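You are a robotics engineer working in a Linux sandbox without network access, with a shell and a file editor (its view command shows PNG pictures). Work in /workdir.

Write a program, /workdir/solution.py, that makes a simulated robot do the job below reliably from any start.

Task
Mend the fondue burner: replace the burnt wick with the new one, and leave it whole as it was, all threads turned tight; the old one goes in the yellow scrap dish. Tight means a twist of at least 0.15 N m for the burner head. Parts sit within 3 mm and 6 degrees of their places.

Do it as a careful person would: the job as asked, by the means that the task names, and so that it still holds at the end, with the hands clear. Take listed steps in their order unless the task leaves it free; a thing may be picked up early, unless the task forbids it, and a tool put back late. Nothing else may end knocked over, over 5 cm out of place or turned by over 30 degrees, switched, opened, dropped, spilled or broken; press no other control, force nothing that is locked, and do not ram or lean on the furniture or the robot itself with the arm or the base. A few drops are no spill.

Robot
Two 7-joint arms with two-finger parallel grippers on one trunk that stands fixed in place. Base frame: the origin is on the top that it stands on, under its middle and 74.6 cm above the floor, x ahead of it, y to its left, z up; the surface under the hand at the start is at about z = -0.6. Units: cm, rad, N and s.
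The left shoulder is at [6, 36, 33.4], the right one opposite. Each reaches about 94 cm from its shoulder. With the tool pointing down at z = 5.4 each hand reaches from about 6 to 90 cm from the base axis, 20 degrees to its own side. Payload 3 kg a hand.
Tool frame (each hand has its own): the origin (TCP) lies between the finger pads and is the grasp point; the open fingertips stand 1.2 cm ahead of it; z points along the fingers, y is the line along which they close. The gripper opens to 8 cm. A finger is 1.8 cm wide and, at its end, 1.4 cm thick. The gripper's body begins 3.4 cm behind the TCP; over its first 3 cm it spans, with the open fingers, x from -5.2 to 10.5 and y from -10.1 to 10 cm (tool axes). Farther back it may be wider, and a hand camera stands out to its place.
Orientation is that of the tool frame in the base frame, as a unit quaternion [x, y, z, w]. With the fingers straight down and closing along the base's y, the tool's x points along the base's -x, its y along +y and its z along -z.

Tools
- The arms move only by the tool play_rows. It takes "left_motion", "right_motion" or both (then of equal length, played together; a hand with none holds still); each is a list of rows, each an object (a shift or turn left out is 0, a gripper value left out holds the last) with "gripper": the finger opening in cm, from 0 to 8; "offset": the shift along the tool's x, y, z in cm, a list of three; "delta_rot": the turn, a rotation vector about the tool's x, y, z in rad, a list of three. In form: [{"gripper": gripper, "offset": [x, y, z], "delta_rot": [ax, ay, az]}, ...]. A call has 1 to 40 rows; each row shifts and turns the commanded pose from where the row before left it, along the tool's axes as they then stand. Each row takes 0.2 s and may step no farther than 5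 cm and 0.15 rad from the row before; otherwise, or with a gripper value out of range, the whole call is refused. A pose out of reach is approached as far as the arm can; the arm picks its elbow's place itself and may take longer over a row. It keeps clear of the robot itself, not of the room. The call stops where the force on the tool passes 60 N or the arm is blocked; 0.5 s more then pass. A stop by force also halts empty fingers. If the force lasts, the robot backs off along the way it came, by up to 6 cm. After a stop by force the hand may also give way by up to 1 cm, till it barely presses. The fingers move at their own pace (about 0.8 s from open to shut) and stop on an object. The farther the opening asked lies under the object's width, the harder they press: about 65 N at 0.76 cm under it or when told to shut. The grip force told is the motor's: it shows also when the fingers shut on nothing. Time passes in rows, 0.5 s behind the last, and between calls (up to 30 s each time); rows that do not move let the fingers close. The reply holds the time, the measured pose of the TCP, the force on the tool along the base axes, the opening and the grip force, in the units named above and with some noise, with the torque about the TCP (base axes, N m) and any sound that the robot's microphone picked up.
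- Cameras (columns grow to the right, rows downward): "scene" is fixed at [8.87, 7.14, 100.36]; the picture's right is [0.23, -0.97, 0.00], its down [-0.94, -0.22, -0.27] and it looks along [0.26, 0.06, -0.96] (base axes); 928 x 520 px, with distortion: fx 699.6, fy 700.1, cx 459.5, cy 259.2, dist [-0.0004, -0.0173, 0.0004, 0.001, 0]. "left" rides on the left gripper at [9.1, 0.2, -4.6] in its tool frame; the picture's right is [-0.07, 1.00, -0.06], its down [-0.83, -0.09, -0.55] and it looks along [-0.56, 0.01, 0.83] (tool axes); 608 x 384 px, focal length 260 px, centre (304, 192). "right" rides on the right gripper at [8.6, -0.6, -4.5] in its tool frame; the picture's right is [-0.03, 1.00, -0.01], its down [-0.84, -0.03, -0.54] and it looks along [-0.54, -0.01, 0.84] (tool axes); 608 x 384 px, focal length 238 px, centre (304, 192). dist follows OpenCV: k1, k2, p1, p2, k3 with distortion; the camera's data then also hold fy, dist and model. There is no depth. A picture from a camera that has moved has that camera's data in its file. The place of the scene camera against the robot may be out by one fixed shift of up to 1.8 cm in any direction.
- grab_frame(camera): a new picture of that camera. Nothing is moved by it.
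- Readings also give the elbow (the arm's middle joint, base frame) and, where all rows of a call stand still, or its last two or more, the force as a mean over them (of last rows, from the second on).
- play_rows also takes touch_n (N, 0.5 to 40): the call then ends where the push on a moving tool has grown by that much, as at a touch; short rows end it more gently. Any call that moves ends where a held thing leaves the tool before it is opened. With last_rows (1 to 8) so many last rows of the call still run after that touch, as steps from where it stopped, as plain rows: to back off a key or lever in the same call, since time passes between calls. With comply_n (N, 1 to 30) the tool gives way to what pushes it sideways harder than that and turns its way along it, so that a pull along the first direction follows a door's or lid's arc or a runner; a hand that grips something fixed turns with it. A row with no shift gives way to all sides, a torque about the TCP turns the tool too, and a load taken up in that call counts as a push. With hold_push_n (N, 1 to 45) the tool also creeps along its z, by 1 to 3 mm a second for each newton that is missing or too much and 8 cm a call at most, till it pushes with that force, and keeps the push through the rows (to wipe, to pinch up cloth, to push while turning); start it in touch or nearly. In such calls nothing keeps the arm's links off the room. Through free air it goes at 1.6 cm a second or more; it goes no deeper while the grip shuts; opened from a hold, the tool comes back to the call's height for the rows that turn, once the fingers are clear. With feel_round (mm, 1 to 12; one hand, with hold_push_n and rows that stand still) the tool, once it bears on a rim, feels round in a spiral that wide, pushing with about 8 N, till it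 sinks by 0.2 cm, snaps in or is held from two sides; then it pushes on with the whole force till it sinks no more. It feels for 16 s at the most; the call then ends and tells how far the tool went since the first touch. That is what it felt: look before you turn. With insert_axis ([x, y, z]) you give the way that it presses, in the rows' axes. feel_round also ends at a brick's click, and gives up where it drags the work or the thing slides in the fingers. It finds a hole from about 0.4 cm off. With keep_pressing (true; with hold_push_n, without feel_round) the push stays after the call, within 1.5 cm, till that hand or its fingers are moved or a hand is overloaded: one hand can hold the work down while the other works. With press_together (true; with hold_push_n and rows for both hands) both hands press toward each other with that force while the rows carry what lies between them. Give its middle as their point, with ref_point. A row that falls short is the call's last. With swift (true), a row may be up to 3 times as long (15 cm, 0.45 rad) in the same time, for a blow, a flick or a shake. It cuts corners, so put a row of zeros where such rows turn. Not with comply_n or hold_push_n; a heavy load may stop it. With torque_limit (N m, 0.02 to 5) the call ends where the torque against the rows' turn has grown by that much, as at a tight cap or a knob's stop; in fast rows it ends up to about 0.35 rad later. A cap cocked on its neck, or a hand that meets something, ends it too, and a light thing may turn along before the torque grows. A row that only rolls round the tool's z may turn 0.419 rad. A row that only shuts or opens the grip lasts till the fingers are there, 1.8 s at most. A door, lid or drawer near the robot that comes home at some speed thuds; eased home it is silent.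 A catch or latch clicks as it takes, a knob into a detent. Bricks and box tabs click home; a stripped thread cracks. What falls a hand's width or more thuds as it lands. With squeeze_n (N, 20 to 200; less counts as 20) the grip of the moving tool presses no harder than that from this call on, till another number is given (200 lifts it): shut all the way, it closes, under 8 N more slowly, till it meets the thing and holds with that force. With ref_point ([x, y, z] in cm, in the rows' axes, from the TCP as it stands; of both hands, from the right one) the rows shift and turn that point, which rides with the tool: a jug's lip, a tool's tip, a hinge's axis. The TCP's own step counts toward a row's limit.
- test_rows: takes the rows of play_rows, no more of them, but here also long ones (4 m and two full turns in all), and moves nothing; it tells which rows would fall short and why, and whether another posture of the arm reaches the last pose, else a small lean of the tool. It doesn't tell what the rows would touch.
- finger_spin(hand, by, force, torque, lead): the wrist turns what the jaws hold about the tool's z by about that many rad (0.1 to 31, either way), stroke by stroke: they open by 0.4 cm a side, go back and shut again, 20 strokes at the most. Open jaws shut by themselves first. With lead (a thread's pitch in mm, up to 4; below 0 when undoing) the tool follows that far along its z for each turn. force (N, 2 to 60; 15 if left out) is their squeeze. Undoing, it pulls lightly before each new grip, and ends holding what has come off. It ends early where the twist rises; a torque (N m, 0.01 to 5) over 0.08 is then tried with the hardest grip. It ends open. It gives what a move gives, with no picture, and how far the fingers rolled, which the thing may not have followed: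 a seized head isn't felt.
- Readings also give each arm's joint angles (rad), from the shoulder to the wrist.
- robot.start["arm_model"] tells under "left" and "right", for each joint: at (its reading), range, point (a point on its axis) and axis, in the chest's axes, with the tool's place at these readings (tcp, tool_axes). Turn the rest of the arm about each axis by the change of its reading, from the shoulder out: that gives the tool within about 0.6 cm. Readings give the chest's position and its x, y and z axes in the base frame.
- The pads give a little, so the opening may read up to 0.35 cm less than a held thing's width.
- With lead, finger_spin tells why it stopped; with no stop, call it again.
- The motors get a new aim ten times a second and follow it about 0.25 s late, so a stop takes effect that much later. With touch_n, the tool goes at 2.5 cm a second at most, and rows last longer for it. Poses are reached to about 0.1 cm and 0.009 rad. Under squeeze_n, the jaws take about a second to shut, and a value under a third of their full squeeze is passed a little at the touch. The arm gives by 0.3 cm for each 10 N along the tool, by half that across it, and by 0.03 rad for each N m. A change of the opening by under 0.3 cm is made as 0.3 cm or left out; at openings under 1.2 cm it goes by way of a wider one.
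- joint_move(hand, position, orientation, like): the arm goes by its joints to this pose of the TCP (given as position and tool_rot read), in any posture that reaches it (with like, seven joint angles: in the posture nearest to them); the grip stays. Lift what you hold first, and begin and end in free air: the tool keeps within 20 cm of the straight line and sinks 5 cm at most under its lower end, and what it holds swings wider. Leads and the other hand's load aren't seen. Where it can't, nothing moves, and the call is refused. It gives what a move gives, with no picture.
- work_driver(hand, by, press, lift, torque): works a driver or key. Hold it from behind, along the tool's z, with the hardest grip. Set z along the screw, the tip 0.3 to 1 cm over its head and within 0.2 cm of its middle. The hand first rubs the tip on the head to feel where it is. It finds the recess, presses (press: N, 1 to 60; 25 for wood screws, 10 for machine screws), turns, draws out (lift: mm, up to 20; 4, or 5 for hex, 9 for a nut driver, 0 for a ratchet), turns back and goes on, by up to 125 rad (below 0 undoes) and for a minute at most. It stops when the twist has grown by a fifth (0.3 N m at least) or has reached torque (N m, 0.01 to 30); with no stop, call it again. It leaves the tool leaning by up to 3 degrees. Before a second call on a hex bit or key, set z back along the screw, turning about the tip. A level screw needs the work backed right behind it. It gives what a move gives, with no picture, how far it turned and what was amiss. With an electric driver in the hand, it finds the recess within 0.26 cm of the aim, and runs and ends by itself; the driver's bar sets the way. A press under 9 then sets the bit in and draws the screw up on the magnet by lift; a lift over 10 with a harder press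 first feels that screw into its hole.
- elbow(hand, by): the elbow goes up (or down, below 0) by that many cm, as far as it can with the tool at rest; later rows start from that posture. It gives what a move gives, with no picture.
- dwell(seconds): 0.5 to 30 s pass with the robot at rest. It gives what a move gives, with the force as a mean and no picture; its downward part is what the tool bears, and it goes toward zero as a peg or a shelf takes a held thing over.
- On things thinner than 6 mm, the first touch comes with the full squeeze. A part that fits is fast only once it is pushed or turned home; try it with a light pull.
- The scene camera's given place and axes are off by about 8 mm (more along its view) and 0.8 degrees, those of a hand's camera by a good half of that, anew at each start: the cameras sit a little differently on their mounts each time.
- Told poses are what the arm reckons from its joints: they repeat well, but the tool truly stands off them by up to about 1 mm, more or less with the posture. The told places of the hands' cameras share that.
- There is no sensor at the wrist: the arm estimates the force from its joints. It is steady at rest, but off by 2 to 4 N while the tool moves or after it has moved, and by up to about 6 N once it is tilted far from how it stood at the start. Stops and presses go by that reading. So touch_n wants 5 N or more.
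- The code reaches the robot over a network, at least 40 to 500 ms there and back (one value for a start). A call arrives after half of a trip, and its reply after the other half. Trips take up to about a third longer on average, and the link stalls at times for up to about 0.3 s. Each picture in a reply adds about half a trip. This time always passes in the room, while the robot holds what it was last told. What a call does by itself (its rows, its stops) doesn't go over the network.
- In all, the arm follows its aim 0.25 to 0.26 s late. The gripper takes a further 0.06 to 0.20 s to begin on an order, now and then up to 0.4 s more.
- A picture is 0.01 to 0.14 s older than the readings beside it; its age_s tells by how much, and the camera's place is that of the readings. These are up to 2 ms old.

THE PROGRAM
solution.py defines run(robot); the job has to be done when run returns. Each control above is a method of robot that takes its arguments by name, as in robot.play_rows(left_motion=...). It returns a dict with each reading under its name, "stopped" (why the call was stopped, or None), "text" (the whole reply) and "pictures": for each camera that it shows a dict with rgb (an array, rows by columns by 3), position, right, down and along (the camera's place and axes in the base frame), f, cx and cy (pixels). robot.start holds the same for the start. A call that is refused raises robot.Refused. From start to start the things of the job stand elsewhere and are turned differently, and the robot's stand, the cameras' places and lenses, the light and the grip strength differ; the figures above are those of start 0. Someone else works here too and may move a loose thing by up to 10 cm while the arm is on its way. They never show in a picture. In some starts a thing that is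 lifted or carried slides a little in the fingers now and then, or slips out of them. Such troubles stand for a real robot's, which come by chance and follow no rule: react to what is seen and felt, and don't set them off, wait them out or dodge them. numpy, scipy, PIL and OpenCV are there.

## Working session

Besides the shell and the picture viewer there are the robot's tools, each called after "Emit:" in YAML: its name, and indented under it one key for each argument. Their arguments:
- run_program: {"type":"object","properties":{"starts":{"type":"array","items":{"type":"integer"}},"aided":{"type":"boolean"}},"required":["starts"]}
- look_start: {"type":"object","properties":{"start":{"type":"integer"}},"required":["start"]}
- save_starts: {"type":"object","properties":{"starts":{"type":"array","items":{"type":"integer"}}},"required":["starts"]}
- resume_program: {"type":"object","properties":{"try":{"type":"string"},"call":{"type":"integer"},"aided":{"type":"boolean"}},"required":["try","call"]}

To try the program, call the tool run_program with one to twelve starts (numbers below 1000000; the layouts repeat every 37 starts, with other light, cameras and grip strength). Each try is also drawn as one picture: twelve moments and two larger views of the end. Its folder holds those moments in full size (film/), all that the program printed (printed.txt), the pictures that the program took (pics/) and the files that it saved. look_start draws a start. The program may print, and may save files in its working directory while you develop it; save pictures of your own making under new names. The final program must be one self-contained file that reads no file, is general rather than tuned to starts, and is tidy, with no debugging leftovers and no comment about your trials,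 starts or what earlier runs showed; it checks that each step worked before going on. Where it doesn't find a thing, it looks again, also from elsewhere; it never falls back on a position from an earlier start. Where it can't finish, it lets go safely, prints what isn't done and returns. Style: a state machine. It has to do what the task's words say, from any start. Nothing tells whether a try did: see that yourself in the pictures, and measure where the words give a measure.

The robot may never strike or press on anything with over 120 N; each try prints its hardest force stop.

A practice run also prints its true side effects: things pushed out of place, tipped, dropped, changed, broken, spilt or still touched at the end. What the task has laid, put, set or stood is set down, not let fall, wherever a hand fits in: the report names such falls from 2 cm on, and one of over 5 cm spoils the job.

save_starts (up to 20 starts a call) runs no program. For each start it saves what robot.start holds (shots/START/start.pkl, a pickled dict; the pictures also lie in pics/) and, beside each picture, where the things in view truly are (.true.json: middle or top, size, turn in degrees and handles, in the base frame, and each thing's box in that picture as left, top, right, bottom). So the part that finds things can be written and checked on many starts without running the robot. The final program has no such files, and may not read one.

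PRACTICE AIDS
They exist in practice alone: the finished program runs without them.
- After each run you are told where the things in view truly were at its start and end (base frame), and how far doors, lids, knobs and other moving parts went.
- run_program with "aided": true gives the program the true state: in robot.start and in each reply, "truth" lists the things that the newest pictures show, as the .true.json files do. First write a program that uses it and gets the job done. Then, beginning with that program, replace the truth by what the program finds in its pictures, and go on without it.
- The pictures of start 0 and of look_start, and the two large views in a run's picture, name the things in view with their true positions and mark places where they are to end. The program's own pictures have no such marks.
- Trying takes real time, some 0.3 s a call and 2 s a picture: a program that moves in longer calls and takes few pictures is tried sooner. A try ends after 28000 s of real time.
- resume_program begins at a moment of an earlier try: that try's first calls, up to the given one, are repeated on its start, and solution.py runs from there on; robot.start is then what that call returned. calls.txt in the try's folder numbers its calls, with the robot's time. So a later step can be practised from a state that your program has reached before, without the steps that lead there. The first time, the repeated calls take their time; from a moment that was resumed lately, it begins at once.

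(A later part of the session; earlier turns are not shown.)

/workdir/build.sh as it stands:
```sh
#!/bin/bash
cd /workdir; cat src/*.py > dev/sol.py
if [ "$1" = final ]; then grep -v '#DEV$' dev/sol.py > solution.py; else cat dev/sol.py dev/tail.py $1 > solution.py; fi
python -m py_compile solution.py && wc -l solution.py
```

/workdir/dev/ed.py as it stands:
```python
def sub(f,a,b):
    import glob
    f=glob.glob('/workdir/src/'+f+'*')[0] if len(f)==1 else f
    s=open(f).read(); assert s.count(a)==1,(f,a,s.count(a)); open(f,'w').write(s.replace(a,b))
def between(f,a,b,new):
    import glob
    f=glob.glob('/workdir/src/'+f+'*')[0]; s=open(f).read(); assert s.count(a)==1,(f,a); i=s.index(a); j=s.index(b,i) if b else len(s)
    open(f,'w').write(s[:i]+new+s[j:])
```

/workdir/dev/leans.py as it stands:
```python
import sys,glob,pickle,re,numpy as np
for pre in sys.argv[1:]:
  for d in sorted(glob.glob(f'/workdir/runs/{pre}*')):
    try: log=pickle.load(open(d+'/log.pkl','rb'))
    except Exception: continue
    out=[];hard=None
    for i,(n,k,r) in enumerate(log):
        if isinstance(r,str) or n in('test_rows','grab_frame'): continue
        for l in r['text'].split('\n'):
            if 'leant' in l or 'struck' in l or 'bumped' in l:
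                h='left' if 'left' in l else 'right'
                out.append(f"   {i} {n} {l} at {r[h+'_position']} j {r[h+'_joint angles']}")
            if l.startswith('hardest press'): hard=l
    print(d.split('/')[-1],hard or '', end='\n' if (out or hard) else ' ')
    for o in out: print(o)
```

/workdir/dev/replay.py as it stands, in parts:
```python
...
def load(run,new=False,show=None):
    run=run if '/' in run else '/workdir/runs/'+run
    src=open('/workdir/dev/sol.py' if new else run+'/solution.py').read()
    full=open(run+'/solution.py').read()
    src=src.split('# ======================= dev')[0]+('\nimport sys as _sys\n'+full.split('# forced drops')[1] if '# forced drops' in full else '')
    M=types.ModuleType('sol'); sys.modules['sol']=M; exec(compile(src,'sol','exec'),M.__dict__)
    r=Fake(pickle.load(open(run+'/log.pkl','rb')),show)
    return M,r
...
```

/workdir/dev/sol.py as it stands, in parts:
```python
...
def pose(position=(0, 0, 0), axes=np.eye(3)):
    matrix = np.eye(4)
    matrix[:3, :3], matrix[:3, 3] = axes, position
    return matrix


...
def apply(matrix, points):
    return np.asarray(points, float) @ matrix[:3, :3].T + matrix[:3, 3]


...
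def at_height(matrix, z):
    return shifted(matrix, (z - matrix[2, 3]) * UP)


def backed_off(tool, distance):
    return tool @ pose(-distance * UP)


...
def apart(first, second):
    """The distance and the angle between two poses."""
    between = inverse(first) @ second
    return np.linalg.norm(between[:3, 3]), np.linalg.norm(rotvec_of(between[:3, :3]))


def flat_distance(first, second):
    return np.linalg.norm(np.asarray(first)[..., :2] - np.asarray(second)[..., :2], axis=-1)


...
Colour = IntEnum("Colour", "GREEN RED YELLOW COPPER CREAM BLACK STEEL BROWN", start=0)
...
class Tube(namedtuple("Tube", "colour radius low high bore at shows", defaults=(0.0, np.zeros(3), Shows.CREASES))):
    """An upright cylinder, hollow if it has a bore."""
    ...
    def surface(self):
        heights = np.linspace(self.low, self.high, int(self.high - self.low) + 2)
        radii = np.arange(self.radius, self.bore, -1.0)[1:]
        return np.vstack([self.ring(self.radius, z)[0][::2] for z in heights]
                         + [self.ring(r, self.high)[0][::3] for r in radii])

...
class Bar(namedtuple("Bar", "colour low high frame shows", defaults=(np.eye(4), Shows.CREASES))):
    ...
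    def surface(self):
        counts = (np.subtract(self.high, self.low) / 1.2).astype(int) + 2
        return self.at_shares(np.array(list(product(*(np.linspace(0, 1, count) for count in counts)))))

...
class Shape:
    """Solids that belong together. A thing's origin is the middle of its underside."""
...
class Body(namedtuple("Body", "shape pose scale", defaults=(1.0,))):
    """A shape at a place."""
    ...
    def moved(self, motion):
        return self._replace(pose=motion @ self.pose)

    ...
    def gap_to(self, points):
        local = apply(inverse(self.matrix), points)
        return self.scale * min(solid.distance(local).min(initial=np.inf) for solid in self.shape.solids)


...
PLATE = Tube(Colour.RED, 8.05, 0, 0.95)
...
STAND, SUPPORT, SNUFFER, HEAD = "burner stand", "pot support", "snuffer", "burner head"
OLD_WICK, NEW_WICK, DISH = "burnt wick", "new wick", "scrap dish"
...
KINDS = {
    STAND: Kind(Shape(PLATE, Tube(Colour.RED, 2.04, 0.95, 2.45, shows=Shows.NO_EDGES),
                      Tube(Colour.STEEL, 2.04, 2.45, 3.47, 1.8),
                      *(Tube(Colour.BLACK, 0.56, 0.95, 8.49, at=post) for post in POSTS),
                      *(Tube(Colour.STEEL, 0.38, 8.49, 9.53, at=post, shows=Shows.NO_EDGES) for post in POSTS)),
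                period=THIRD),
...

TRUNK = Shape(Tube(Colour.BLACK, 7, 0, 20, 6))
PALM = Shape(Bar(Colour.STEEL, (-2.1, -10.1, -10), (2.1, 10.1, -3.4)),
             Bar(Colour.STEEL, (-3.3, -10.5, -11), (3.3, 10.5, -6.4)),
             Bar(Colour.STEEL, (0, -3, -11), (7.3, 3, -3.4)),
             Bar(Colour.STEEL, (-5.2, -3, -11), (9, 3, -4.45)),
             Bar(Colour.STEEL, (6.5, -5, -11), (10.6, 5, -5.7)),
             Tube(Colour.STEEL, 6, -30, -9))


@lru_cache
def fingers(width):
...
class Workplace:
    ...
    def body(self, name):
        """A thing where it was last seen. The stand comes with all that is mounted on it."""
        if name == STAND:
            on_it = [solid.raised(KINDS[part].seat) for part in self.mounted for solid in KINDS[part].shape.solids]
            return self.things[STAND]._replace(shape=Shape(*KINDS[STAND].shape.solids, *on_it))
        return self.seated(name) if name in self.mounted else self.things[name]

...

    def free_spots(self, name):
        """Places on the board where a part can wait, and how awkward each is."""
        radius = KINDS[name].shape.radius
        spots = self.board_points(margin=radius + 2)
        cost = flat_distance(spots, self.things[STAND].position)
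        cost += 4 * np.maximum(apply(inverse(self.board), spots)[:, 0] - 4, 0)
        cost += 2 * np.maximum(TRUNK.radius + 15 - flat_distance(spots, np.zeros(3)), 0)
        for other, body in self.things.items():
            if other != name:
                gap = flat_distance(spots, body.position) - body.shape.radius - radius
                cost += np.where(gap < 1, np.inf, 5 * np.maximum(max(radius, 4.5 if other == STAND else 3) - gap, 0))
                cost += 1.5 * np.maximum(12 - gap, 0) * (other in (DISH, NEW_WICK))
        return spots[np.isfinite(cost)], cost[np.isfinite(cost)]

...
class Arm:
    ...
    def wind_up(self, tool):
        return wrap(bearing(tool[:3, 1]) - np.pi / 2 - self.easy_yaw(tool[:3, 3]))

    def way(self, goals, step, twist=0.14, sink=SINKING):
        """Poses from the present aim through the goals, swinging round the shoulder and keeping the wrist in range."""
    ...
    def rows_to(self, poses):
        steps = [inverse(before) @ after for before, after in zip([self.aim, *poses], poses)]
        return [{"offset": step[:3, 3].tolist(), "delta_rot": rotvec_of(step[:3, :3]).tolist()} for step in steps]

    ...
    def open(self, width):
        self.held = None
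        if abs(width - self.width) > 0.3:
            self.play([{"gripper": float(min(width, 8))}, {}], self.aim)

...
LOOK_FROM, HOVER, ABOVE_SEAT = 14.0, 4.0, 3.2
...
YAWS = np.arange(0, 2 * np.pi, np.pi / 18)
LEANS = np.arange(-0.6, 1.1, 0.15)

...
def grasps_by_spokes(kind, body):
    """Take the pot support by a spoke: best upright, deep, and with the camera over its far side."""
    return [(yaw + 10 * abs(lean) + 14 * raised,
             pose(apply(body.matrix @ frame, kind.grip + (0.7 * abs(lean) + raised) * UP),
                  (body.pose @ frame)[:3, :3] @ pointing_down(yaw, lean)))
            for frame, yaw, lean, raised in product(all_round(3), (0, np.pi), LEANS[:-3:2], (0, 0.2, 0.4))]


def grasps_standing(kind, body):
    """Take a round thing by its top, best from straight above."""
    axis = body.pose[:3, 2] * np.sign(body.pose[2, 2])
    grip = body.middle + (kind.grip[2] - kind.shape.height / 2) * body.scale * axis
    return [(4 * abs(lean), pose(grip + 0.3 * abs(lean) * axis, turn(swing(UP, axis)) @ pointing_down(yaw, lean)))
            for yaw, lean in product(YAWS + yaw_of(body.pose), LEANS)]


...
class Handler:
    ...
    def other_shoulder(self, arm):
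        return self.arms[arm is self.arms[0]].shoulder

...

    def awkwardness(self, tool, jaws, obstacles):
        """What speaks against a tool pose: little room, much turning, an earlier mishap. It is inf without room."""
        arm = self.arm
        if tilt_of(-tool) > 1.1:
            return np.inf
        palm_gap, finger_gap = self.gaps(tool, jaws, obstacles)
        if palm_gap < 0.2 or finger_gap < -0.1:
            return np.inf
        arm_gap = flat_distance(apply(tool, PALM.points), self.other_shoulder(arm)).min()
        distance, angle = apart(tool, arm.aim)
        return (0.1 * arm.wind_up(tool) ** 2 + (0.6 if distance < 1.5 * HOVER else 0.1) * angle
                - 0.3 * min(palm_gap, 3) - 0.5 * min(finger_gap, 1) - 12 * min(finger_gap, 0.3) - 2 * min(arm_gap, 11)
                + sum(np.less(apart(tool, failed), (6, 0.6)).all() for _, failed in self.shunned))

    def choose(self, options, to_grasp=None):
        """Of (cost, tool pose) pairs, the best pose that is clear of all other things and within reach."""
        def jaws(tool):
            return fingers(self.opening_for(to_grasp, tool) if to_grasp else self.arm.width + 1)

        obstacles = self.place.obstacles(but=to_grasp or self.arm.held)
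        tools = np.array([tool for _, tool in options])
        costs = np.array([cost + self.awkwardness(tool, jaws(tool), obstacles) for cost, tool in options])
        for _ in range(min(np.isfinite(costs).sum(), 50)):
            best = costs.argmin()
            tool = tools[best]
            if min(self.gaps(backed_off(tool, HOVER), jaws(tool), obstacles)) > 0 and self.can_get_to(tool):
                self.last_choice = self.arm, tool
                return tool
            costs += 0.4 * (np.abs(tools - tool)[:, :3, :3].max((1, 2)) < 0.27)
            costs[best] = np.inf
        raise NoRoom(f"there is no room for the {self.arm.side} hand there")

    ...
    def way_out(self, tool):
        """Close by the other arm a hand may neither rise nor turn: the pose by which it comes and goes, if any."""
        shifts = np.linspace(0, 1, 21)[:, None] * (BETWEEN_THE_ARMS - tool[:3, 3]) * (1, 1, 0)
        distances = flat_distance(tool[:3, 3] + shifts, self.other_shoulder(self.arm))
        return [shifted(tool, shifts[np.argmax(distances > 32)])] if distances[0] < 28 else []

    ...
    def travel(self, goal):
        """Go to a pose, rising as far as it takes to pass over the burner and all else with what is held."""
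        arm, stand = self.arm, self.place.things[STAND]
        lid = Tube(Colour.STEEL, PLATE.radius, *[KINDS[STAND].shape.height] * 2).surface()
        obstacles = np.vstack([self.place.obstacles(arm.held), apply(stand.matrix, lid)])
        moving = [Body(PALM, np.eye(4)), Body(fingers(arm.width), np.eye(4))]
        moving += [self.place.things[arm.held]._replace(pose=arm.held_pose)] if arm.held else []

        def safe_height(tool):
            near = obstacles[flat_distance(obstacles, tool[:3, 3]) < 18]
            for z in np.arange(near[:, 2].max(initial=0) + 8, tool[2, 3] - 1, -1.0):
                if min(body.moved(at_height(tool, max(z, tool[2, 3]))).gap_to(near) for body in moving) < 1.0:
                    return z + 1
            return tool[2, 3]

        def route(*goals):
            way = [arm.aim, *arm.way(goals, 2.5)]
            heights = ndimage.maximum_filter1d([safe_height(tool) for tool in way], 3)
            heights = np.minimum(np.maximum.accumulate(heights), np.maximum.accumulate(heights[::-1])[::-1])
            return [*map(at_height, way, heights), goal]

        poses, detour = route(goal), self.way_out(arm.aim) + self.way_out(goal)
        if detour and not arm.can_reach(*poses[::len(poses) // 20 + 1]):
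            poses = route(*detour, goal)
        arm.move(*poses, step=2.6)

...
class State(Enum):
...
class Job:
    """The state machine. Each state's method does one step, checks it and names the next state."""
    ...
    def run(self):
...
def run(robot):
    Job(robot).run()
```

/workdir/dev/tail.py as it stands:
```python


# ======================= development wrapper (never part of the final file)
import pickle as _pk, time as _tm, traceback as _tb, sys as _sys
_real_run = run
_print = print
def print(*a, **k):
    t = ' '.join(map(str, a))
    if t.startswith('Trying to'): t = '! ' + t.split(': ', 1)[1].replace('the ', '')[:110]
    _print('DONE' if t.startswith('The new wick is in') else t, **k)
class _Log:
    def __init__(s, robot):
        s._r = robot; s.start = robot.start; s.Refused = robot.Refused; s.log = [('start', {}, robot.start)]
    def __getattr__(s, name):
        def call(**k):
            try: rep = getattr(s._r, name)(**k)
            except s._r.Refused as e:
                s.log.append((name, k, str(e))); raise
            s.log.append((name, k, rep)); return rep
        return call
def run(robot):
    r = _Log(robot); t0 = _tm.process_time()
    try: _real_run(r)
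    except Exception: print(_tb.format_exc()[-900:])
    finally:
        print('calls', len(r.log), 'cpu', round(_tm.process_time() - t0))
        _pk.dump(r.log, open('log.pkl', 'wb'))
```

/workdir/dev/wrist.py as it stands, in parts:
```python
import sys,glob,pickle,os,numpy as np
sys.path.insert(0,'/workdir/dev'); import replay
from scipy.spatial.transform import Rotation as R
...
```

```bash
cd /workdir && cat dev/drop.py | cut -c1-220; python - <<'E'
import sys; sys.path.insert(0,'dev')
from ed import *
sub('b','''             Tube(Colour.STEEL, 6, -30, -9))
''','''             Tube(Colour.STEEL, 6, -30, -9))
WRIST = Shape(Tube(Colour.STEEL, 17.5, -26, -15.5))  # the room that its joints may take up, in any posture of the arm
''')
sub('d','''    def free_spots(self, name):
''','''    def burner_top(self):
        """Points of the disc that the burner's posts reach up to."""
        return apply(self.things[STAND].matrix, BURNER_TOP)

    def free_spots(self, name):
''')
sub('b','''TRUNK = Shape(''','''BURNER_TOP = Tube(Colour.STEEL, PLATE.radius, *[KINDS[STAND].shape.height] * 2).surface()
TRUNK = Shape(''')
sub('f','''    def awkwardness(self, tool, jaws, obstacles):
''','''    def wrist_gap(self, tool):
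        """How far the wrist stays from the burner. It comes low where the hand leans."""
        return Body(WRIST, tool).gap_to(self.place.burner_top())

    def awkwardness(self, tool, jaws, obstacles):
''')
sub('f','''                + sum(np.less(apart(tool, failed), (6, 0.6)).all() for _, failed in self.shunned))
''','''                - 3 * min(self.wrist_gap(tool), 1)
                + sum(np.less(apart(tool, failed), (6, 0.6)).all() for _, failed in self.shunned))
''')
sub('f','''        arm, stand = self.arm, self.place.things[STAND]
        lid = Tube(Colour.STEEL, PLATE.radius, *[KINDS[STAND].shape.height] * 2).surface()
        obstacles = np.vstack([self.place.obstacles(arm.held), apply(stand.matrix, lid)])
''','''        arm, top = self.arm, self.place.burner_top()
        obstacles = np.vstack([self.place.obstacles(arm.held), top])
''')
sub('f','''            for z in np.arange(near[:, 2].max(initial=0) + 8, tool[2, 3] - 1, -1.0):
                if min(body.moved(at_height(tool, max(z, tool[2, 3]))).gap_to(near) for body in moving) < 1.0:
''','''            for z in np.arange(near[:, 2].max(initial=top[0, 2]) + 8, tool[2, 3] - 1, -1.0):
                raised = at_height(tool, max(z, tool[2, 3]))
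                if min(self.wrist_gap(raised), *(body.moved(raised).gap_to(near) for body in moving)) < 1.0:
''')
E
./build.sh
```

```text
# forced drops
_follow = Arm.follow
_state = {}
def _dropping_follow(self, poses, **options):
    if 'rng' not in _state:
        rng = _state['rng'] = np.random.default_rng(int(np.asarray(self.robot.start['pictures']['scene']['rgb'], np.int64).sum()) + SEED)
        _state['left'] = Counter({n: 1 for n in DROP})
    rng = _state['rng']
    caller = _sys._getframe(2).f_code.co_name
    far = self.held and caller == 'travel' and poses and apart(self.aim, poses[-1])[0] > 6
    if far and _state['left'][self.held] > 0 and rng.random() < (0.5 if self.held in (HEAD, SNUFFER, SUPPORT) and not _state.get(self.held) else 1):
        _state['left'][self.held] -= 1
        _follow(self, poses[:rng.integers(1, len(poses))], **options)
        name = self.held; print('DROP', name, np.round(self.pose[:3, 3]))
        rep = dict(self.robot.play_rows(**{self.side + '_motion': [{'gripper': min(self.width + 1.2, 8)}, {}, {}]}))
        rep['stopped'] = 'the held thing left the tool'
        return self.read(rep)
    if far: _state[self.held] = 1
    _follow(self, poses, **options)
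Arm.follow = _dropping_follow
DROP = (SUPPORT, SNUFFER, HEAD, OLD_WICK, NEW_WICK); SEED = 0
1898 solution.py
```

Emit:
run_program:
  starts: [202,195,197]
  aided: false

```text
start 202: the program ran to its end; ended at 684 s after 784 calls; force stops 0; side effects: none; picture: runs/065_start202/film.png
truly, at the start (base frame, cm): new wick middle [13.3, 24.5, 1.6], turned -154.0 degrees; snuffer middle [31.0, 9.1, 7.6], turned -82.0 degrees; pot support middle [32.2, 9.3, 10.0], turned -82.0 degrees; burner head middle [31.0, 9.1, 5.1], turned -82.0 degrees; yellow scrap dish top [29.2, 27.0, 1.1], turned -172.0 degrees; fondue burner leaflet middle [57.9, 17.5, 12.8], turned -79.0 degrees; burner stand middle [31.0, 9.1, 5.6], turned -82.0 degrees; scrap dish middle [29.2, 27.0, 1.7], turned 8.0 degrees; green work board middle [31.0, 9.1, 0.1], turned -82.0 degrees
truly, at the end (base frame, cm): new wick middle [13.3, 24.5, 1.6], turned -155.0 degrees; snuffer middle [23.6, -2.9, 2.1], turned -110.0 degrees; pot support middle [36.5, -14.4, 1.3], turned -90.0 degrees; burner head middle [36.5, -1.2, 2.6], turned -135.0 degrees; burnt wick middle [29.3, 27.0, 2.5], turned -90.0 degrees; yellow scrap dish top [29.2, 27.1, 1.1], turned -172.0 degrees
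loosen 33 25 14 6 -2
! there is no room for right hand there.
! there is no room for right hand there.
! there is no room for right hand there.
! there is no room for right hand there.
! right hand did not get to where it was sent: out of reach.
! there is no room for right hand there.
! there is no room for right hand there.
! there is no room for right hand there.
! there is no room for right hand there.
! there is no room for right hand there.
Not done: put the new wick in; screw the burner head on; tighten the burner head; put the snuffer back; put the pot support back; turn the burner back to how it stood; look the work over; take the hands away.
calls 785 cpu 61

start 195: the program ran to its end; ended at 957 s after 521 calls; force stops 0; side effects: none; picture: runs/065_start195/film.png
truly, at the start (base frame, cm): new wick middle [16.6, 25.3, 2.5], turned 141.0 degrees; snuffer middle [23.1, 5.6, 7.8], turned -98.0 degrees; pot support middle [24.2, 5.5, 10.0], turned -98.0 degrees; burner head middle [23.1, 5.6, 5.4], turned -98.0 degrees; yellow scrap dish top [30.1, 29.1, 1.5], turned -96.0 degrees; fondue burner leaflet middle [52.9, 15.6, 13.2], turned -101.0 degrees; burner stand middle [23.1, 5.6, 5.8], turned -98.0 degrees; green work board middle [23.1, 5.6, 0.5], turned -98.0 degrees; scrap dish middle [30.1, 29.1, 2.1], turned 84.0 degrees
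truly, at the end (base frame, cm): snuffer middle [23.0, 5.5, 7.8], turned -108.0 degrees; pot support middle [24.1, 5.3, 10.0], turned -98.0 degrees; burner head middle [23.0, 5.5, 5.4], turned 152.0 degrees; burnt wick middle [30.2, 29.1, 2.9], turned -91.0 degrees; yellow scrap dish top [30.1, 29.1, 1.5], turned -96.0 degrees
loosen 29 27 21 17 18
tight 23 -0.12 4 6 14 17 41 72
turned 0.0
DONE
calls 522 cpu 91

start 197: the program ran to its end; ended at 846 s after 468 calls; force stops 0; side effects: none; picture: runs/065_start197/film.png
truly, at the start (base frame, cm): new wick middle [19.8, 23.0, 2.5], turned 171.0 degrees; snuffer middle [32.7, 7.9, 7.9], turned -85.0 degrees; pot support middle [33.8, 8.0, 10.3], turned -85.0 degrees; burner head middle [32.7, 7.9, 5.5], turned -85.0 degrees; yellow scrap dish top [34.9, 29.5, 1.4], turned 87.0 degrees; fondue burner leaflet middle [55.1, 34.6, 13.1], turned -85.0 degrees; scrap dish middle [34.9, 29.5, 2.1], turned -93.0 degrees; burner stand middle [32.7, 7.9, 5.9], turned -85.0 degrees; green work board middle [32.7, 7.9, 0.5], turned -85.0 degrees
truly, at the end (base frame, cm): snuffer middle [32.7, 7.9, 7.9], turned -55.0 degrees; pot support middle [33.8, 7.9, 10.3], turned -85.0 degrees; burner head middle [32.7, 7.9, 5.5], turned 142.0 degrees; burnt wick middle [34.9, 29.5, 2.9], turned -91.0 degrees; yellow scrap dish top [34.9, 29.5, 1.4], turned 87.0 degrees; fondue burner leaflet middle [55.1, 34.6, 13.1], turned -85.0 degrees
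loosen 45 67 60 10 14 12
tight 32 -0.05 15 22 23 58 62 64
turned -0.0
DONE
calls 469 cpu 73
```

```bash
cd /workdir && cat dev/tail.py | cut -c1-200; python dev/leans.py 065; python dev/replay.py 065_start202 -c 200,784 2>&1 | grep -v " test " | cut -c1-230 | head -70
```

```text
# ======================= development wrapper (never part of the final file)
import pickle as _pk, time as _tm, traceback as _tb, sys as _sys
_real_run = run
_print = print
def print(*a, **k):
    t = ' '.join(map(str, a))
    if t.startswith('Trying to'): t = '! ' + t.split(': ', 1)[1].replace('the ', '')[:110]
    _print('DONE' if t.startswith('The new wick is in') else t, **k)
class _Log:
    def __init__(s, robot):
        s._r = robot; s.start = robot.start; s.Refused = robot.Refused; s.log = [('start', {}, robot.start)]
    def __getattr__(s, name):
        def call(**k):
            try: rep = getattr(s._r, name)(**k)
            except s._r.Refused as e:
                s.log.append((name, k, str(e))); raise
            s.log.append((name, k, rep)); return rep
        return call
def run(robot):
    r = _Log(robot); t0 = _tm.process_time()
    try: _real_run(r)
    except Exception: print(_tb.format_exc()[-900:])
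    finally:
        print('calls', len(r.log), 'cpu', round(_tm.process_time() - t0))
        _pk.dump(r.log, open('log.pkl', 'wb'))
065_start195  065_start197  065_start202     >>> 117 loosen 33 25 14 6 -2
200 grab right look<look<burner_came_along<lift<pick_up<remove_head
202 t367 r move<travel<set_down<put_aside [36.53, -1.31, 8.29] F [0.0, 0.2, 0.2] Tz 0.08 w 2.52 j3,7 0.49 -0.993  
203 grab right look<look<set_down<put_aside<remove_head
205 t370 r move<travel<set_down<put_aside [36.52, -1.25, 8.21] F [0.6, 0.7, 0.7] Tz 0.06 w 2.52 j3,7 0.499 -0.983  
206 t372 r feel_to<set_down<put_aside<remove_head [36.55, -1.26, 5.86] F [-0.6, -0.4, 0.4] Tz 0.11 w 2.52 j3,7 0.431 -0.925  
207 t375 r feel_to<set_down<put_aside<remove_head [36.58, -1.26, 4.99] F [0.3, 0.4, 1.5] Tz 0.07 w 2.52 j3,7 0.405 -0.904 row 12 (right hand): TOUCH 
208 t376 r open<let_go<set_down<put_aside<remove_ [36.53, -1.25, 4.98] F [0.5, 0.2, 1.0] Tz 0.03 w 3.54 j3,7 0.405 -0.902  
209 t378 r move<let_go<set_down<put_aside [36.5, -1.25, 9.0] F [1.2, -0.1, 0.8] Tz -0.04 w 3.54 j3,7 0.522 -1.002  
212 t383 r move<travel<look_at<look_for [29.31, 26.92, 16.87] F [0.9, -1.0, 0.6] Tz 0.09 w 3.54 j3,7 0.562 -0.632  
213 grab right look<look<look_at<look_for<find<scrap_wick
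216 t388 r move<travel<look_at<look_for [31.14, 9.06, 20.29] F [-0.9, 0.2, 0.1] Tz -0.03 w 3.54 j3,7 0.681 -0.951  
217 grab right look<look<look_at<look_for<find<grasp
219 t390 r open<hover_over<grasp<pick_up<scrap_wi [31.14, 9.08, 20.28] F [-0.9, 0.1, 0.2] Tz -0.03 w 4.84 j3,7 0.681 -0.949  
220 t394 r move<travel<hover_over<grasp [31.07, 9.06, 9.77] F [0.2, -1.4, 1.8] Tz 0.12 w 4.84 j3,7 0.553 -0.885  
221 grab right look<look<grasp<pick_up<scrap_wick
223 t398 r move<travel<hover_over<grasp [31.15, 9.08, 9.7] F [0.6, -0.6, 0.9] Tz 0.1 w 4.84 j3,7 0.555 -0.883  
224 t400 r feel_to<close_on<grasp<pick_up [31.15, 9.07, 6.93] F [-1.3, -0.4, 1.9] Tz 0.14 w 4.84 j3,7 0.497 -0.834  
225 t403 r feel_to<close_on<grasp<pick_up [31.14, 9.07, 5.77] F [0.6, 0.1, 1.6] Tz 0.1 w 4.84 j3,7 0.473 -0.815  
226 t406 r shut<close_on<grasp<pick_up<scrap_wick [31.13, 9.07, 5.76] F [0.1, -0.7, 0.3] Tz 0.08 w 3.41 j3,7 0.471 -0.81  
227 t407 r lift<pick_up<scrap_wick [31.15, 9.05, 6.18] F [0.2, -0.5, -0.6] Tz -0.02 w 3.41 j3,7 0.48 -0.817  
228 t408 r lift<pick_up<scrap_wick [31.14, 9.09, 6.7] F [1.1, -0.2, 0.1] Tz -0.05 w 3.41 j3,7 0.49 -0.826  
229 t410 r lift<pick_up<scrap_wick [31.11, 9.1, 7.03] F [1.2, -0.9, 1.4] Tz -0.09 w 3.41 j3,7 0.499 -0.831  
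230 grab right look<look<burner_came_along<lift<pick_up<scrap_wick
231 t414 r lift<pick_up<scrap_wick [31.1, 9.05, 9.04] F [0.2, -0.2, -0.1] Tz -0.14 w 3.41 j3,7 0.541 -0.866  
232 grab right look<look<burner_came_along<lift<pick_up<scrap_wick
235 t418 r move<travel<put_in_dish<scrap_wick [29.27, 27.11, 12.32] F [1.1, 0.5, 0.3] Tz 0.02 w 3.41 j3,7 0.571 -0.937  
236 grab right look<look<put_in_dish<scrap_wick
239 t421 r move<travel<set_down<put_in_dish [29.36, 26.9, 7.53] F [0.0, -0.2, 1.7] Tz 0.01 w 3.41 j3,7 0.469 -0.602  
240 grab right look<look<set_down<put_in_dish<scrap_wick
243 t423 r move<travel<set_down<put_in_dish [29.37, 26.9, 7.55] F [0.1, -0.2, 1.9] Tz 0.01 w 3.41 j3,7 0.469 -0.602  
244 t425 r feel_to<set_down<put_in_dish<scrap_wic [29.41, 26.91, 5.12] F [0.4, -0.5, 0.2] Tz 0.01 w 3.41 j3,7 0.447 -0.585  
245 t428 r feel_to<set_down<put_in_dish<scrap_wic [29.4, 27.0, 4.21] F [1.1, -0.4, 1.2] Tz 0.07 w 3.41 j3,7 0.44 -0.583 row 13 (right hand): TOUCH 
246 t429 r open<let_go<set_down<put_in_dish<scrap [29.35, 26.9, 4.19] F [1.6, -0.2, 0.3] Tz 0.07 w 4.39 j3,7 0.44 -0.581  
247 t431 r move<let_go<set_down<put_in_dish [29.4, 26.96, 8.23] F [0.4, 0.3, 1.4] Tz -0.12 w 4.39 j3,7 0.473 -0.599  
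250 t433 r move<travel<look_at<look_for [29.37, 27.07, 18.07] F [0.1, -1.0, 1.0] Tz -0.07 w 4.39 j3,7 0.55 -0.658  
251 grab right look<look<look_at<look_for<find<is_scrapped
254 t442 r move<travel<look_at<look_for [12.22, 17.79, 14.78] F [-0.3, -1.2, 2.0] Tz 0.21 w 4.39 j3,7 0.675 -1.855  
255 grab right look<look<look_at<look_for<find<grasp
   >>> 305 Trying to put the new wick in: there is no room for the right hand there.
306 t451 r move<back_away<safely [12.04, 16.31, 17.57] F [-0.5, -1.3, 2.8] Tz 0.01 w 4.39 j3,7 0.759 -2.044  
309 t461 r move<travel<look_at<look_for [26.67, 10.94, 15.04] F [-0.6, -0.2, -0.4] Tz 0.11 w 4.39 j3,7 0.391 0.824  
310 t464 r move<travel<look_at<look_for [19.65, 22.12, 14.86] F [0.0, -1.0, -0.1] Tz -0.05 w 4.39 j3,7 0.433 1.21  
311 grab right look<look<look_at<look_for<find<grasp
   >>> 361 Trying to put the new wick in: there is no room for the right hand there.
362 t471 r move<back_away<safely [21.15, 21.6, 17.67] F [-0.1, -0.5, -0.3] Tz -0.22 w 4.39 j3,7 0.429 1.21  
365 t474 r move<travel<look_at<look_for [16.66, 18.63, 14.83] F [1.1, -0.1, 2.6] Tz 0.13 w 4.39 j3,7 0.518 1.548  
366 grab right look<look<look_at<look_for<find<grasp
   >>> 416 Trying to put the new wick in: there is no room for the right hand there.
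417 t481 r move<back_away<safely [17.42, 17.23, 17.62] F [0.4, -1.0, 2.5] Tz 0.05 w 4.39 j3,7 0.508 1.569  
420 t491 r move<travel<look_at<look_for [24.23, 8.27, 15.29] F [-0.1, 0.2, 2.1] Tz 0.14 w 4.39 j3,7 0.51 -1.314  
421 t495 r move<travel<look_at<look_for [12.1, 17.84, 14.81] F [-0.1, -2.7, 2.3] Tz 0.14 w 4.39 j3,7 0.288 -1.864  
422 grab right look<look<look_at<look_for<find<grasp
   >>> 472 Trying to put the new wick in: there is no room for the right hand there.
473 t504 r move<back_away<safely [11.87, 16.34, 17.59] F [-0.3, -1.9, 3.8] Tz -0.02 w 4.39 j3,7 0.401 -2.119  
476 t508 r move<travel<look_at<look_for [23.02, 8.24, 17.52] F [1.0, -1.8, 1.7] Tz 0.13 w 4.39 j3,7 0.646 -3.06  ["right hand out of reach, approached as far as the arm can: row 9 (row 9: the arm can't take that pose from this pos
477 t510 r move<travel<look_at<look_for [11.87, 16.42, 17.66] F [0.7, -1.4, 3.4] Tz 0.29 w 4.39 j3,7 0.435 -2.108  
   >>> 477 Trying to put the new wick in: the right hand did not get to where it was sent: out of reach.
478 t512 r move<back_away<safely [11.58, 14.87, 20.44] F [0.9, -2.0, 2.3] Tz 0.18 w 4.39 j3,7 0.688 -2.564  
481 t515 r move<travel<look_at<look_for [16.65, 18.67, 14.81] F [0.1, -1.1, 1.9] Tz 0.18 w 4.39 j3,7 1.075 -3.464  
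482 grab right look<look<look_at<look_for<find<grasp
   >>> 532 Trying to put the new wick in: there is no room for the right hand there.
533 t522 r move<back_away<safely [17.48, 17.36, 17.63] F [-0.4, -0.3, 1.5] Tz -0.11 w 4.39 j3,7 1.258 -3.396  
535 t526 r move<travel<withdraw<use [24.92, 9.5, 44.05] F [0.8, -0.1, 2.2] Tz 0.08 w 4.39 j3,7 2.072 -3.485  
536 t527 r move<fly_to<withdraw<withdraw [24.91, 9.51, 44.05] F [0.9, -0.1, 2.3] Tz 0.07 w 4.39 j3,7 2.072 -3.485  
537 t535 r straighten<fly_to<withdraw<withdraw<us [24.93, 9.55, 43.98] F [0.9, -0.8, 3.4] Tz 0.08 w 4.39 j3,7 -0.18 1.927  
538 t541 r move<fly_to<withdraw<withdraw [38.03, -55.96, 44.13] F [0.0, 0.5, 1.9] Tz 0.04 w 4.39 j3,7 -0.812 -0.136  
539 t542 r move<fly_to<withdraw<withdraw [38.43, -55.83, 44.04] F [-0.9, -0.3, 1.0] Tz 0.08 w 4.39 j3,7 -0.817 -0.133  
540 t545 r straighten<fly_to<withdraw<withdraw<us [38.42, -55.88, 44.01] F [0.4, 0.1, 2.2] Tz 0.02 w 4.39 j3,7 0.003 -0.801  
541 t546 r move<fly_to<use<use_arm_for [38.41, -55.88, 44.0] F [0.4, 0.1, 2.2] Tz 0.03 w 4.39 j3,7 0.002 -0.801  
```

```bash
cd /workdir && sed -n 253,257p runs/065_start202/calls.txt; cat > dev/state_at.py <<'E'
"""state_at.py RUN N -> dev/state.b64 : place and arm state after log call N"""
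import sys,pickle,base64,zlib; sys.path.insert(0,'/workdir/dev'); import replay, numpy as np
M,r=replay.load(sys.argv[1]); r.upto=int(sys.argv[2]); M.print=lambda *x:None
job=M.Job(r)
try: job.run()
except replay.End: pass
h=job.hands; p=h.place
st=dict(things={n:(b.pose.tolist(),float(b.scale)) for n,b in p.things.items()},board=p.board.tolist(),half=list(map(float,p.board_half)),gap=float(p.leaflet_gap),mounted=list(p.mounted),side=h.arm.side,
  err=[a.camera_error.tolist() for a in h.arms],cal=[a.calibrated for a in h.arms],yaw=float(job.stand_yaw))
open('/workdir/dev/state.txt','w').write('\nST='+repr(st)+'\n')
print(list(vars(p)),st['mounted'],[a.shoulder for a in h.arms],p.things[M.NEW_WICK].middle)
E
python dev/state_at.py 065_start202 255; sed -n '/^class Workplace/,/def seated/p' src/d_workplace.py; grep -n "def unmount" -B12 -A8 src/d_workplace.py
```

```text
253 434.3 s test_rows
254 442.4 s play_rows
255 442.4 s grab_frame
256 445.2 s test_rows
257 445.3 s test_rows
['things', 'mounted', 'board', 'board_half', 'leaflet_gap', 'mirages'] [] [array([ 6.  , 36.02, 33.4 ]), array([  6.  , -35.98,  33.4 ])] [13.31 24.47  1.33]
class Workplace:
    """What is known of the board and of the things on it, all of it from pictures and touch."""

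    def __init__(self):
        self.things = {}
        self.mounted = [OLD_WICK, HEAD, SNUFFER, SUPPORT]
        self.board = None  # the pose of the middle of its top; x points at the leaflet
        self.board_half = None
        self.leaflet_gap = LEAST_LEAFLET_GAP
        self.mirages = []  # things and places where a closer look did not find them

    def body(self, name):
        """A thing where it was last seen. The stand comes with all that is mounted on it."""
        if name == STAND:
            on_it = [solid.raised(KINDS[part].seat) for part in self.mounted for solid in KINDS[part].shape.solids]
            return self.things[STAND]._replace(shape=Shape(*KINDS[STAND].shape.solids, *on_it))
        return self.seated(name) if name in self.mounted else self.things[name]

    def whole_of(self, name):
        return STAND if name in self.mounted else name

    def seated(self, name):
74-        return self.seated(name) if name in self.mounted else self.things[name]
75-
76-    def whole_of(self, name):
77-        return STAND if name in self.mounted else name
78-
79-    def seated(self, name):
80-        stand = self.things[STAND]
81-        return Body(KINDS[name].shape, shifted(stand.pose, KINDS[name].seat * stand.scale * UP), stand.scale)
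82-
83-    def all_but(self, name):
84-        return [self.body(other) for other in self.things if other != name]
85-
86:    def unmount(self, name):
87-        if name in self.mounted:
88-            self.things[name] = self.seated(name)
89-            self.mounted.remove(name)
90-
91-    def mount(self, name):
92-        del self.things[name]
93-        self.mounted.append(name)
94-
```

```bash
cd /workdir && cat > dev/restore.py <<'E'

def restored(robot):
    job = Job(robot); h = job.hands; p = h.place
    for n, (m, s) in ST['things'].items(): p.things[n] = Body(KINDS[n].shape, np.array(m), s)
    p.board, p.board_half, p.leaflet_gap, p.mounted = np.array(ST['board']), np.array(ST['half']), ST['gap'], ST['mounted']
    for a, e, c in zip(h.arms, ST['err'], ST['cal']):
        a.camera_error, a.calibrated = np.array(e), c
        if a.side == ST['side']: h.arm = a
    job.stand_yaw = ST['yaw']
    return job
E
cat > dev/map.py <<'E'

def run(robot):
    job = restored(robot); h = job.hands; p = h.place
    opts = grasps_standing(KINDS[NEW_WICK], p.body(NEW_WICK)); obs = p.obstacles(NEW_WICK); out = []
    for c, tool in opts:
        a = h.awkwardness(tool, fingers(4.8), obs); why = None
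        ag = flat_distance(apply(tool, PALM.points), h.other_shoulder(h.arm)).min()
        if np.isfinite(a) and ag > 4:
            hover = backed_off(tool, HOVER)
            goals = [*h.way_out(h.arm.aim), *(h.way_out(hover) or [backed_off(hover, HOVER)]), hover, backed_off(tool, -0.5)]
            rows = h.arm.rows_to(h.arm.way(goals, step=15, twist=0.6, sink=15))
            why = (len(rows), robot.test_rows(right_motion=rows)['text'])
        out.append((c, a, ag, h.wrist_gap(tool), h.arm.wind_up(tool), tool, why))
    _pk.dump(out, open('map.pkl', 'wb')); print(len(out))
E
./build.sh "dev/state.txt dev/restore.py dev/map.py"
```

```text
1924 solution.py
```

Emit:
resume_program:
  try: "065_start202"
  call: 255

```text
start 202: the program ran to its end; ended at 449 s after 60 calls; force stops 0; side effects: none; picture: runs/066_start202/film.png
truly, at the start (base frame, cm): new wick middle [13.3, 24.5, 1.6], turned -154.0 degrees; snuffer middle [31.0, 9.1, 7.6], turned -82.0 degrees; pot support middle [32.2, 9.3, 10.0], turned -82.0 degrees; burner head middle [31.0, 9.1, 5.1], turned -82.0 degrees; yellow scrap dish top [29.2, 27.0, 1.1], turned -172.0 degrees; fondue burner leaflet middle [57.9, 17.5, 12.8], turned -79.0 degrees; burner stand middle [31.0, 9.1, 5.6], turned -82.0 degrees; scrap dish middle [29.2, 27.0, 1.7], turned 8.0 degrees; green work board middle [31.0, 9.1, 0.1], turned -82.0 degrees
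truly, at the end (base frame, cm): new wick middle [13.3, 24.5, 1.6], turned -155.0 degrees; pot support middle [36.5, -14.4, 1.3], turned -90.0 degrees; burner head middle [36.5, -1.2, 2.6], turned -135.0 degrees; burnt wick middle [29.3, 27.0, 2.5], turned -90.0 degrees; yellow scrap dish top [29.2, 27.1, 1.1], turned -172.0 degrees; scrap dish middle [29.2, 27.1, 1.7], turned 8.0 degrees; burner stand middle [31.0, 9.1, 5.6], turned -82.0 degrees; green work board middle [31.0, 9.2, 0.1], turned -82.0 degrees
432
```

```bash
cd /workdir && cat > dev/showmap.py <<'E'
import pickle,sys,re,numpy as np
out=pickle.load(open(f'/workdir/runs/{sys.argv[1]}/map.pkl','rb'))
out=[o for o in out if o[6]]; out.sort(key=lambda o:o[0]+o[1])
for c,a,ag,wg,w,t,(n,why) in out:
    m=re.search(r'fall short: (.*?) \(row \d+: (.*?);',why)
    tilt=np.arccos(-t[2,2]); d=np.degrees(np.arctan2(-t[1,2],-t[0,2]))
    print('cost %.1f armgap %.1f wrist %.1f wind %.2f tilt %.2f%s toward %.0f'%(c+a,ag,wg,w,tilt,'+' if t[2,0]>0 else '-',d), 'OK' if not m else f'{m[1][:12]}/{n} {m[2][:30]}')
E
python dev/showmap.py 066_start202
```

```text
cost -23.0 armgap 9.1 wrist 2.0 wind 0.19 tilt 0.46- toward -104 row 9/9 the arm would meet the robot's
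cost -22.8 armgap 8.8 wrist 2.6 wind 0.36 tilt 0.37- toward -99 row 9/9 the arm would meet the robot's
cost -22.1 armgap 8.4 wrist 5.2 wind 0.19 tilt 0.42- toward -124 row 9/9 the arm would meet the robot's
cost -21.8 armgap 9.5 wrist 1.9 wind 0.01 tilt 0.55- toward -109 row 10/10 the arm would meet the robot's
cost -21.4 armgap 8.7 wrist 5.1 wind 0.01 tilt 0.49- toward -125 row 10/10 the arm would meet the robot's
cost -21.4 armgap 7.8 wrist 5.6 wind 0.36 tilt 0.34+ toward -124 row 8, 9/9 the arm would meet the robot's
cost -21.2 armgap 7.6 wrist 8.3 wind 0.19 tilt 0.43+ toward -145 row 8, 9/9 the arm would meet the robot's
cost -20.9 armgap 7.9 wrist 8.2 wind 0.01 tilt 0.48+ toward -144 row 8, 9/9 the arm would meet the robot's
cost -19.9 armgap 7.2 wrist 3.7 wind 0.52 tilt 0.27- toward -93 row 7, 8/8 the arm would meet the robot's
cost -19.7 armgap 9.1 wrist 5.3 wind -0.18 tilt 0.57- toward -128 row 10/10 the arm would meet the robot's
cost -19.6 armgap 8.4 wrist 8.4 wind -0.18 tilt 0.53- toward -144 row 9, 10/10 the arm would meet the robot's
cost -18.6 armgap 6.2 wrist 8.5 wind 0.36 tilt 0.38+ toward -147 row 7, 8/8 the arm would meet the robot's
cost -18.3 armgap 6.3 wrist 11.3 wind 0.19 tilt 0.49+ toward -163 row 8, 9/9 the arm would meet the robot's
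cost -18.2 armgap 6.1 wrist 6.3 wind 0.52 tilt 0.27+ toward -126 row 7, 8/8 the arm would meet the robot's
cost -18.1 armgap 7.2 wrist 11.3 wind 0.01 tilt 0.51+ toward -161 row 8, 9/9 the arm would meet the robot's
cost -18.1 armgap 8.6 wrist 8.8 wind -0.38 tilt 0.58- toward -145 row 9, 10/10 the arm would meet the robot's
cost -17.4 armgap 7.3 wrist 11.4 wind -0.18 tilt 0.54+ toward -161 row 9, 10/10 the arm would meet the robot's
cost -17.1 armgap 6.4 wrist 2.8 wind -2.47 tilt 0.26+ toward -52 row 12, 13/13 the arm would meet the robot's
cost -17.1 armgap 7.4 wrist 11.5 wind -0.38 tilt 0.56- toward -160 row 9, 10/10 the arm would meet the robot's
cost -16.7 armgap 5.7 wrist 4.9 wind 0.67 tilt 0.18- toward -86 row 7, 8/8 the arm would meet the robot's
cost -16.1 armgap 5.7 wrist 4.9 wind -2.47 tilt 0.18+ toward -86 row 12, 13/13 the arm would meet the robot's
cost -16.1 armgap 4.7 wrist 11.4 wind 0.36 tilt 0.47+ toward -164 row 7, 8/8 the arm would meet the robot's
cost -16.0 armgap 6.0 wrist 1.2 wind -2.62 tilt 0.34+ toward -68 row 13/13 the arm would meet the robot's
cost -15.8 armgap 6.0 wrist 1.2 wind -2.32 tilt 0.34+ toward -16 row 11, 12/12 the arm would meet the robot's
cost -15.8 armgap 5.5 wrist 3.7 wind -2.62 tilt 0.27+ toward -93 row 12, 13/13 the arm would meet the robot's
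cost -15.6 armgap 4.6 wrist 8.9 wind 0.52 tilt 0.34+ toward -152 row 7, 8/8 the arm would meet the robot's
cost -15.5 armgap 5.1 wrist 6.3 wind -2.62 tilt 0.27- toward -126 row 13, 14/14 the arm would meet the robot's
cost -15.0 armgap 4.6 wrist 8.9 wind -2.62 tilt 0.34- toward -152 row 13, 14/14 the arm would meet the robot's
cost -14.9 armgap 4.5 wrist 7.1 wind 0.67 tilt 0.20+ toward -133 row 7, 8/8 the arm would meet the robot's
cost -14.8 armgap 6.0 wrist 14.2 wind 0.01 tilt 0.58+ toward -176 row 8, 9/9 the arm would meet the robot's
cost -14.7 armgap 5.0 wrist 14.2 wind 0.19 tilt 0.58+ toward -176 row 8, 9/9 the arm would meet the robot's
cost -14.7 armgap 6.7 wrist 0.2 wind -2.47 tilt 0.38+ toward -37 row 12, 13/13 the arm would meet the robot's
cost -14.4 armgap 5.0 wrist 4.2 wind -2.32 tilt 0.19+ toward -26 row 12, 13/13 the arm would meet the robot's
cost -14.4 armgap 4.5 wrist 7.1 wind -2.47 tilt 0.20- toward -133 row 12, 13/13 the arm would meet the robot's
cost -14.1 armgap 4.8 wrist 2.6 wind -2.78 tilt 0.37+ toward -99 row 13, 14/14 the arm would meet the robot's
cost -13.8 armgap 6.0 wrist 14.2 wind -0.59 tilt 0.58+ toward -176 row 10, 11/11 the arm would meet the robot's
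cost -13.6 armgap 6.0 wrist 14.2 wind -0.18 tilt 0.58+ toward -176 row 9, 10/10 the arm would meet the robot's
cost -13.6 armgap 5.8 wrist 14.2 wind -1.20 tilt 0.58- toward -176 row 11, 12/12 the arm would meet the robot's
cost -13.5 armgap 4.1 wrist 6.4 wind 0.82 tilt 0.08- toward -73 row 7, 8/8 the arm would meet the robot's
cost -13.3 armgap 4.1 wrist 5.6 wind -2.78 tilt 0.34- toward -124 row 13, 14/14 the arm would meet the robot's
cost -13.1 armgap 4.1 wrist 6.4 wind -2.32 tilt 0.08+ toward -73 row 12, 13/13 the arm would meet the robot's
cost -13.0 armgap 4.5 wrist 2.0 wind -2.95 tilt 0.46+ toward -104 row 13, 14/14 the arm would meet the robot's
cost -13.0 armgap 5.0 wrist 13.5 wind -1.38 tilt 0.68- toward -166 row 11, 12/12 the arm would meet the robot's
cost -12.6 armgap 4.4 wrist 2.4 wind -2.17 tilt 0.32+ toward 8 row 11, 12/12 the arm would meet the robot's
cost -12.2 armgap 5.7 wrist 0.0 wind -2.78 tilt 0.44+ toward -79 row 14/14 the arm would meet the robot's
cost -12.1 armgap 4.2 wrist 14.2 wind -1.38 tilt 0.58- toward -176 row 11, 12/12 the arm would meet the robot's
cost -11.4 armgap 4.7 wrist 1.9 wind -3.13 tilt 0.55+ toward -109 row 13, 14/14 the arm would meet the robot's
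cost -11.2 armgap 4.1 wrist 15.3 wind -1.20 tilt 0.52- toward 168 row 10, 11, /12 the arm would meet the other a
cost -10.6 armgap 5.3 wrist -0.0 wind -2.17 tilt 0.47+ toward 7 row 11, 12/12 the arm would meet the robot's
cost -10.5 armgap 6.6 wrist -1.1 wind -2.62 tilt 0.46+ toward -53 row 13/13 the arm would meet the robot's
cost -10.2 armgap 6.8 wrist -1.2 wind -2.32 tilt 0.48+ toward -12 row 11, 12/12 the arm would meet the robot's
cost -9.9 armgap 5.8 wrist -0.6 wind -2.95 tilt 0.53+ toward -88 row 14/14 the arm would meet the robot's
cost -9.0 armgap 4.1 wrist 5.3 wind 2.96 tilt 0.57+ toward -128 row 6, 7/7 the arm would meet the robot's
cost -8.2 armgap 7.1 wrist -2.0 wind -2.47 tilt 0.52+ toward -29 row 13/13 the arm would meet the robot's
cost -7.8 armgap 6.2 wrist -0.8 wind -3.13 tilt 0.63+ toward -96 row 14/14 the arm would meet the robot's
cost -7.0 armgap 6.8 wrist -2.2 wind -2.78 tilt 0.54+ toward -66 row 14/14 the arm would meet the robot's
cost -5.6 armgap 7.5 wrist -3.0 wind -2.62 tilt 0.58+ toward -44 row 13/13 the arm would meet the robot's
cost -4.3 armgap 7.2 wrist -3.2 wind -2.95 tilt 0.63+ toward -77 row 14/14 the arm would meet the robot's
cost -2.5 armgap 8.0 wrist -4.2 wind -2.78 tilt 0.66+ toward -57 row 14/14 the arm would meet the robot's
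cost -0.6 armgap 8.6 wrist -5.1 wind -2.95 tilt 0.75+ toward -68 OK
```

```bash
cd /workdir && python - <<'E'
import sys; sys.path.insert(0,'dev')
from ed import *
sub('f','LEANS = np.arange(-0.6, 1.1, 0.15)','LEANS = np.arange(-0.9, 1.1, 0.15)')
sub('f','LEANS[:-3:2]','LEANS[2:-3:2]')
sub('f','min(np.isfinite(costs).sum(), 50)','min(np.isfinite(costs).sum(), 50 + 30 * len(self.shunned))')
E
cat > dev/wickonly.py <<'E'

def _real_run(robot):
    job = restored(robot)
    Job.survey = lambda s: State.FIT_WICK
    Job.fit_head = lambda s: State.DONE
    job.run()
E
./build.sh "dev/state.txt dev/restore.py dev/wickonly.py"
```

```text
1916 solution.py
```

Emit:
resume_program:
  try: "065_start202"
  call: 255

```text
start 202: the program ran to its end; ended at 568 s after 136 calls; force stops 0; side effects: none; picture: runs/067_start202/film.png
truly, at the start (base frame, cm): new wick middle [13.3, 24.5, 1.6], turned -154.0 degrees; snuffer middle [31.0, 9.1, 7.6], turned -82.0 degrees; pot support middle [32.2, 9.3, 10.0], turned -82.0 degrees; burner head middle [31.0, 9.1, 5.1], turned -82.0 degrees; yellow scrap dish top [29.2, 27.0, 1.1], turned -172.0 degrees; fondue burner leaflet middle [57.9, 17.5, 12.8], turned -79.0 degrees; burner stand middle [31.0, 9.1, 5.6], turned -82.0 degrees; scrap dish middle [29.2, 27.0, 1.7], turned 8.0 degrees; green work board middle [31.0, 9.1, 0.1], turned -82.0 degrees
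truly, at the end (base frame, cm): new wick middle [31.0, 9.1, 4.1], turned -144.0 degrees; snuffer middle [23.6, -2.9, 2.1], turned -110.0 degrees; pot support middle [36.5, -14.4, 1.3], turned -90.0 degrees; burner head middle [36.5, -1.2, 2.6], turned -135.0 degrees; burnt wick middle [29.3, 27.0, 2.5], turned -90.0 degrees; yellow scrap dish top [29.2, 27.1, 1.1], turned -172.0 degrees; burner stand middle [31.0, 9.1, 5.6], turned -82.0 degrees; green work board middle [31.0, 9.2, 0.1], turned -82.0 degrees; scrap dish middle [29.2, 27.1, 1.7], turned 8.0 degrees; fondue burner leaflet middle [57.9, 17.5, 12.8], turned -79.0 degrees
! there is no room for right hand there.
DONE
calls 137 cpu 12
```

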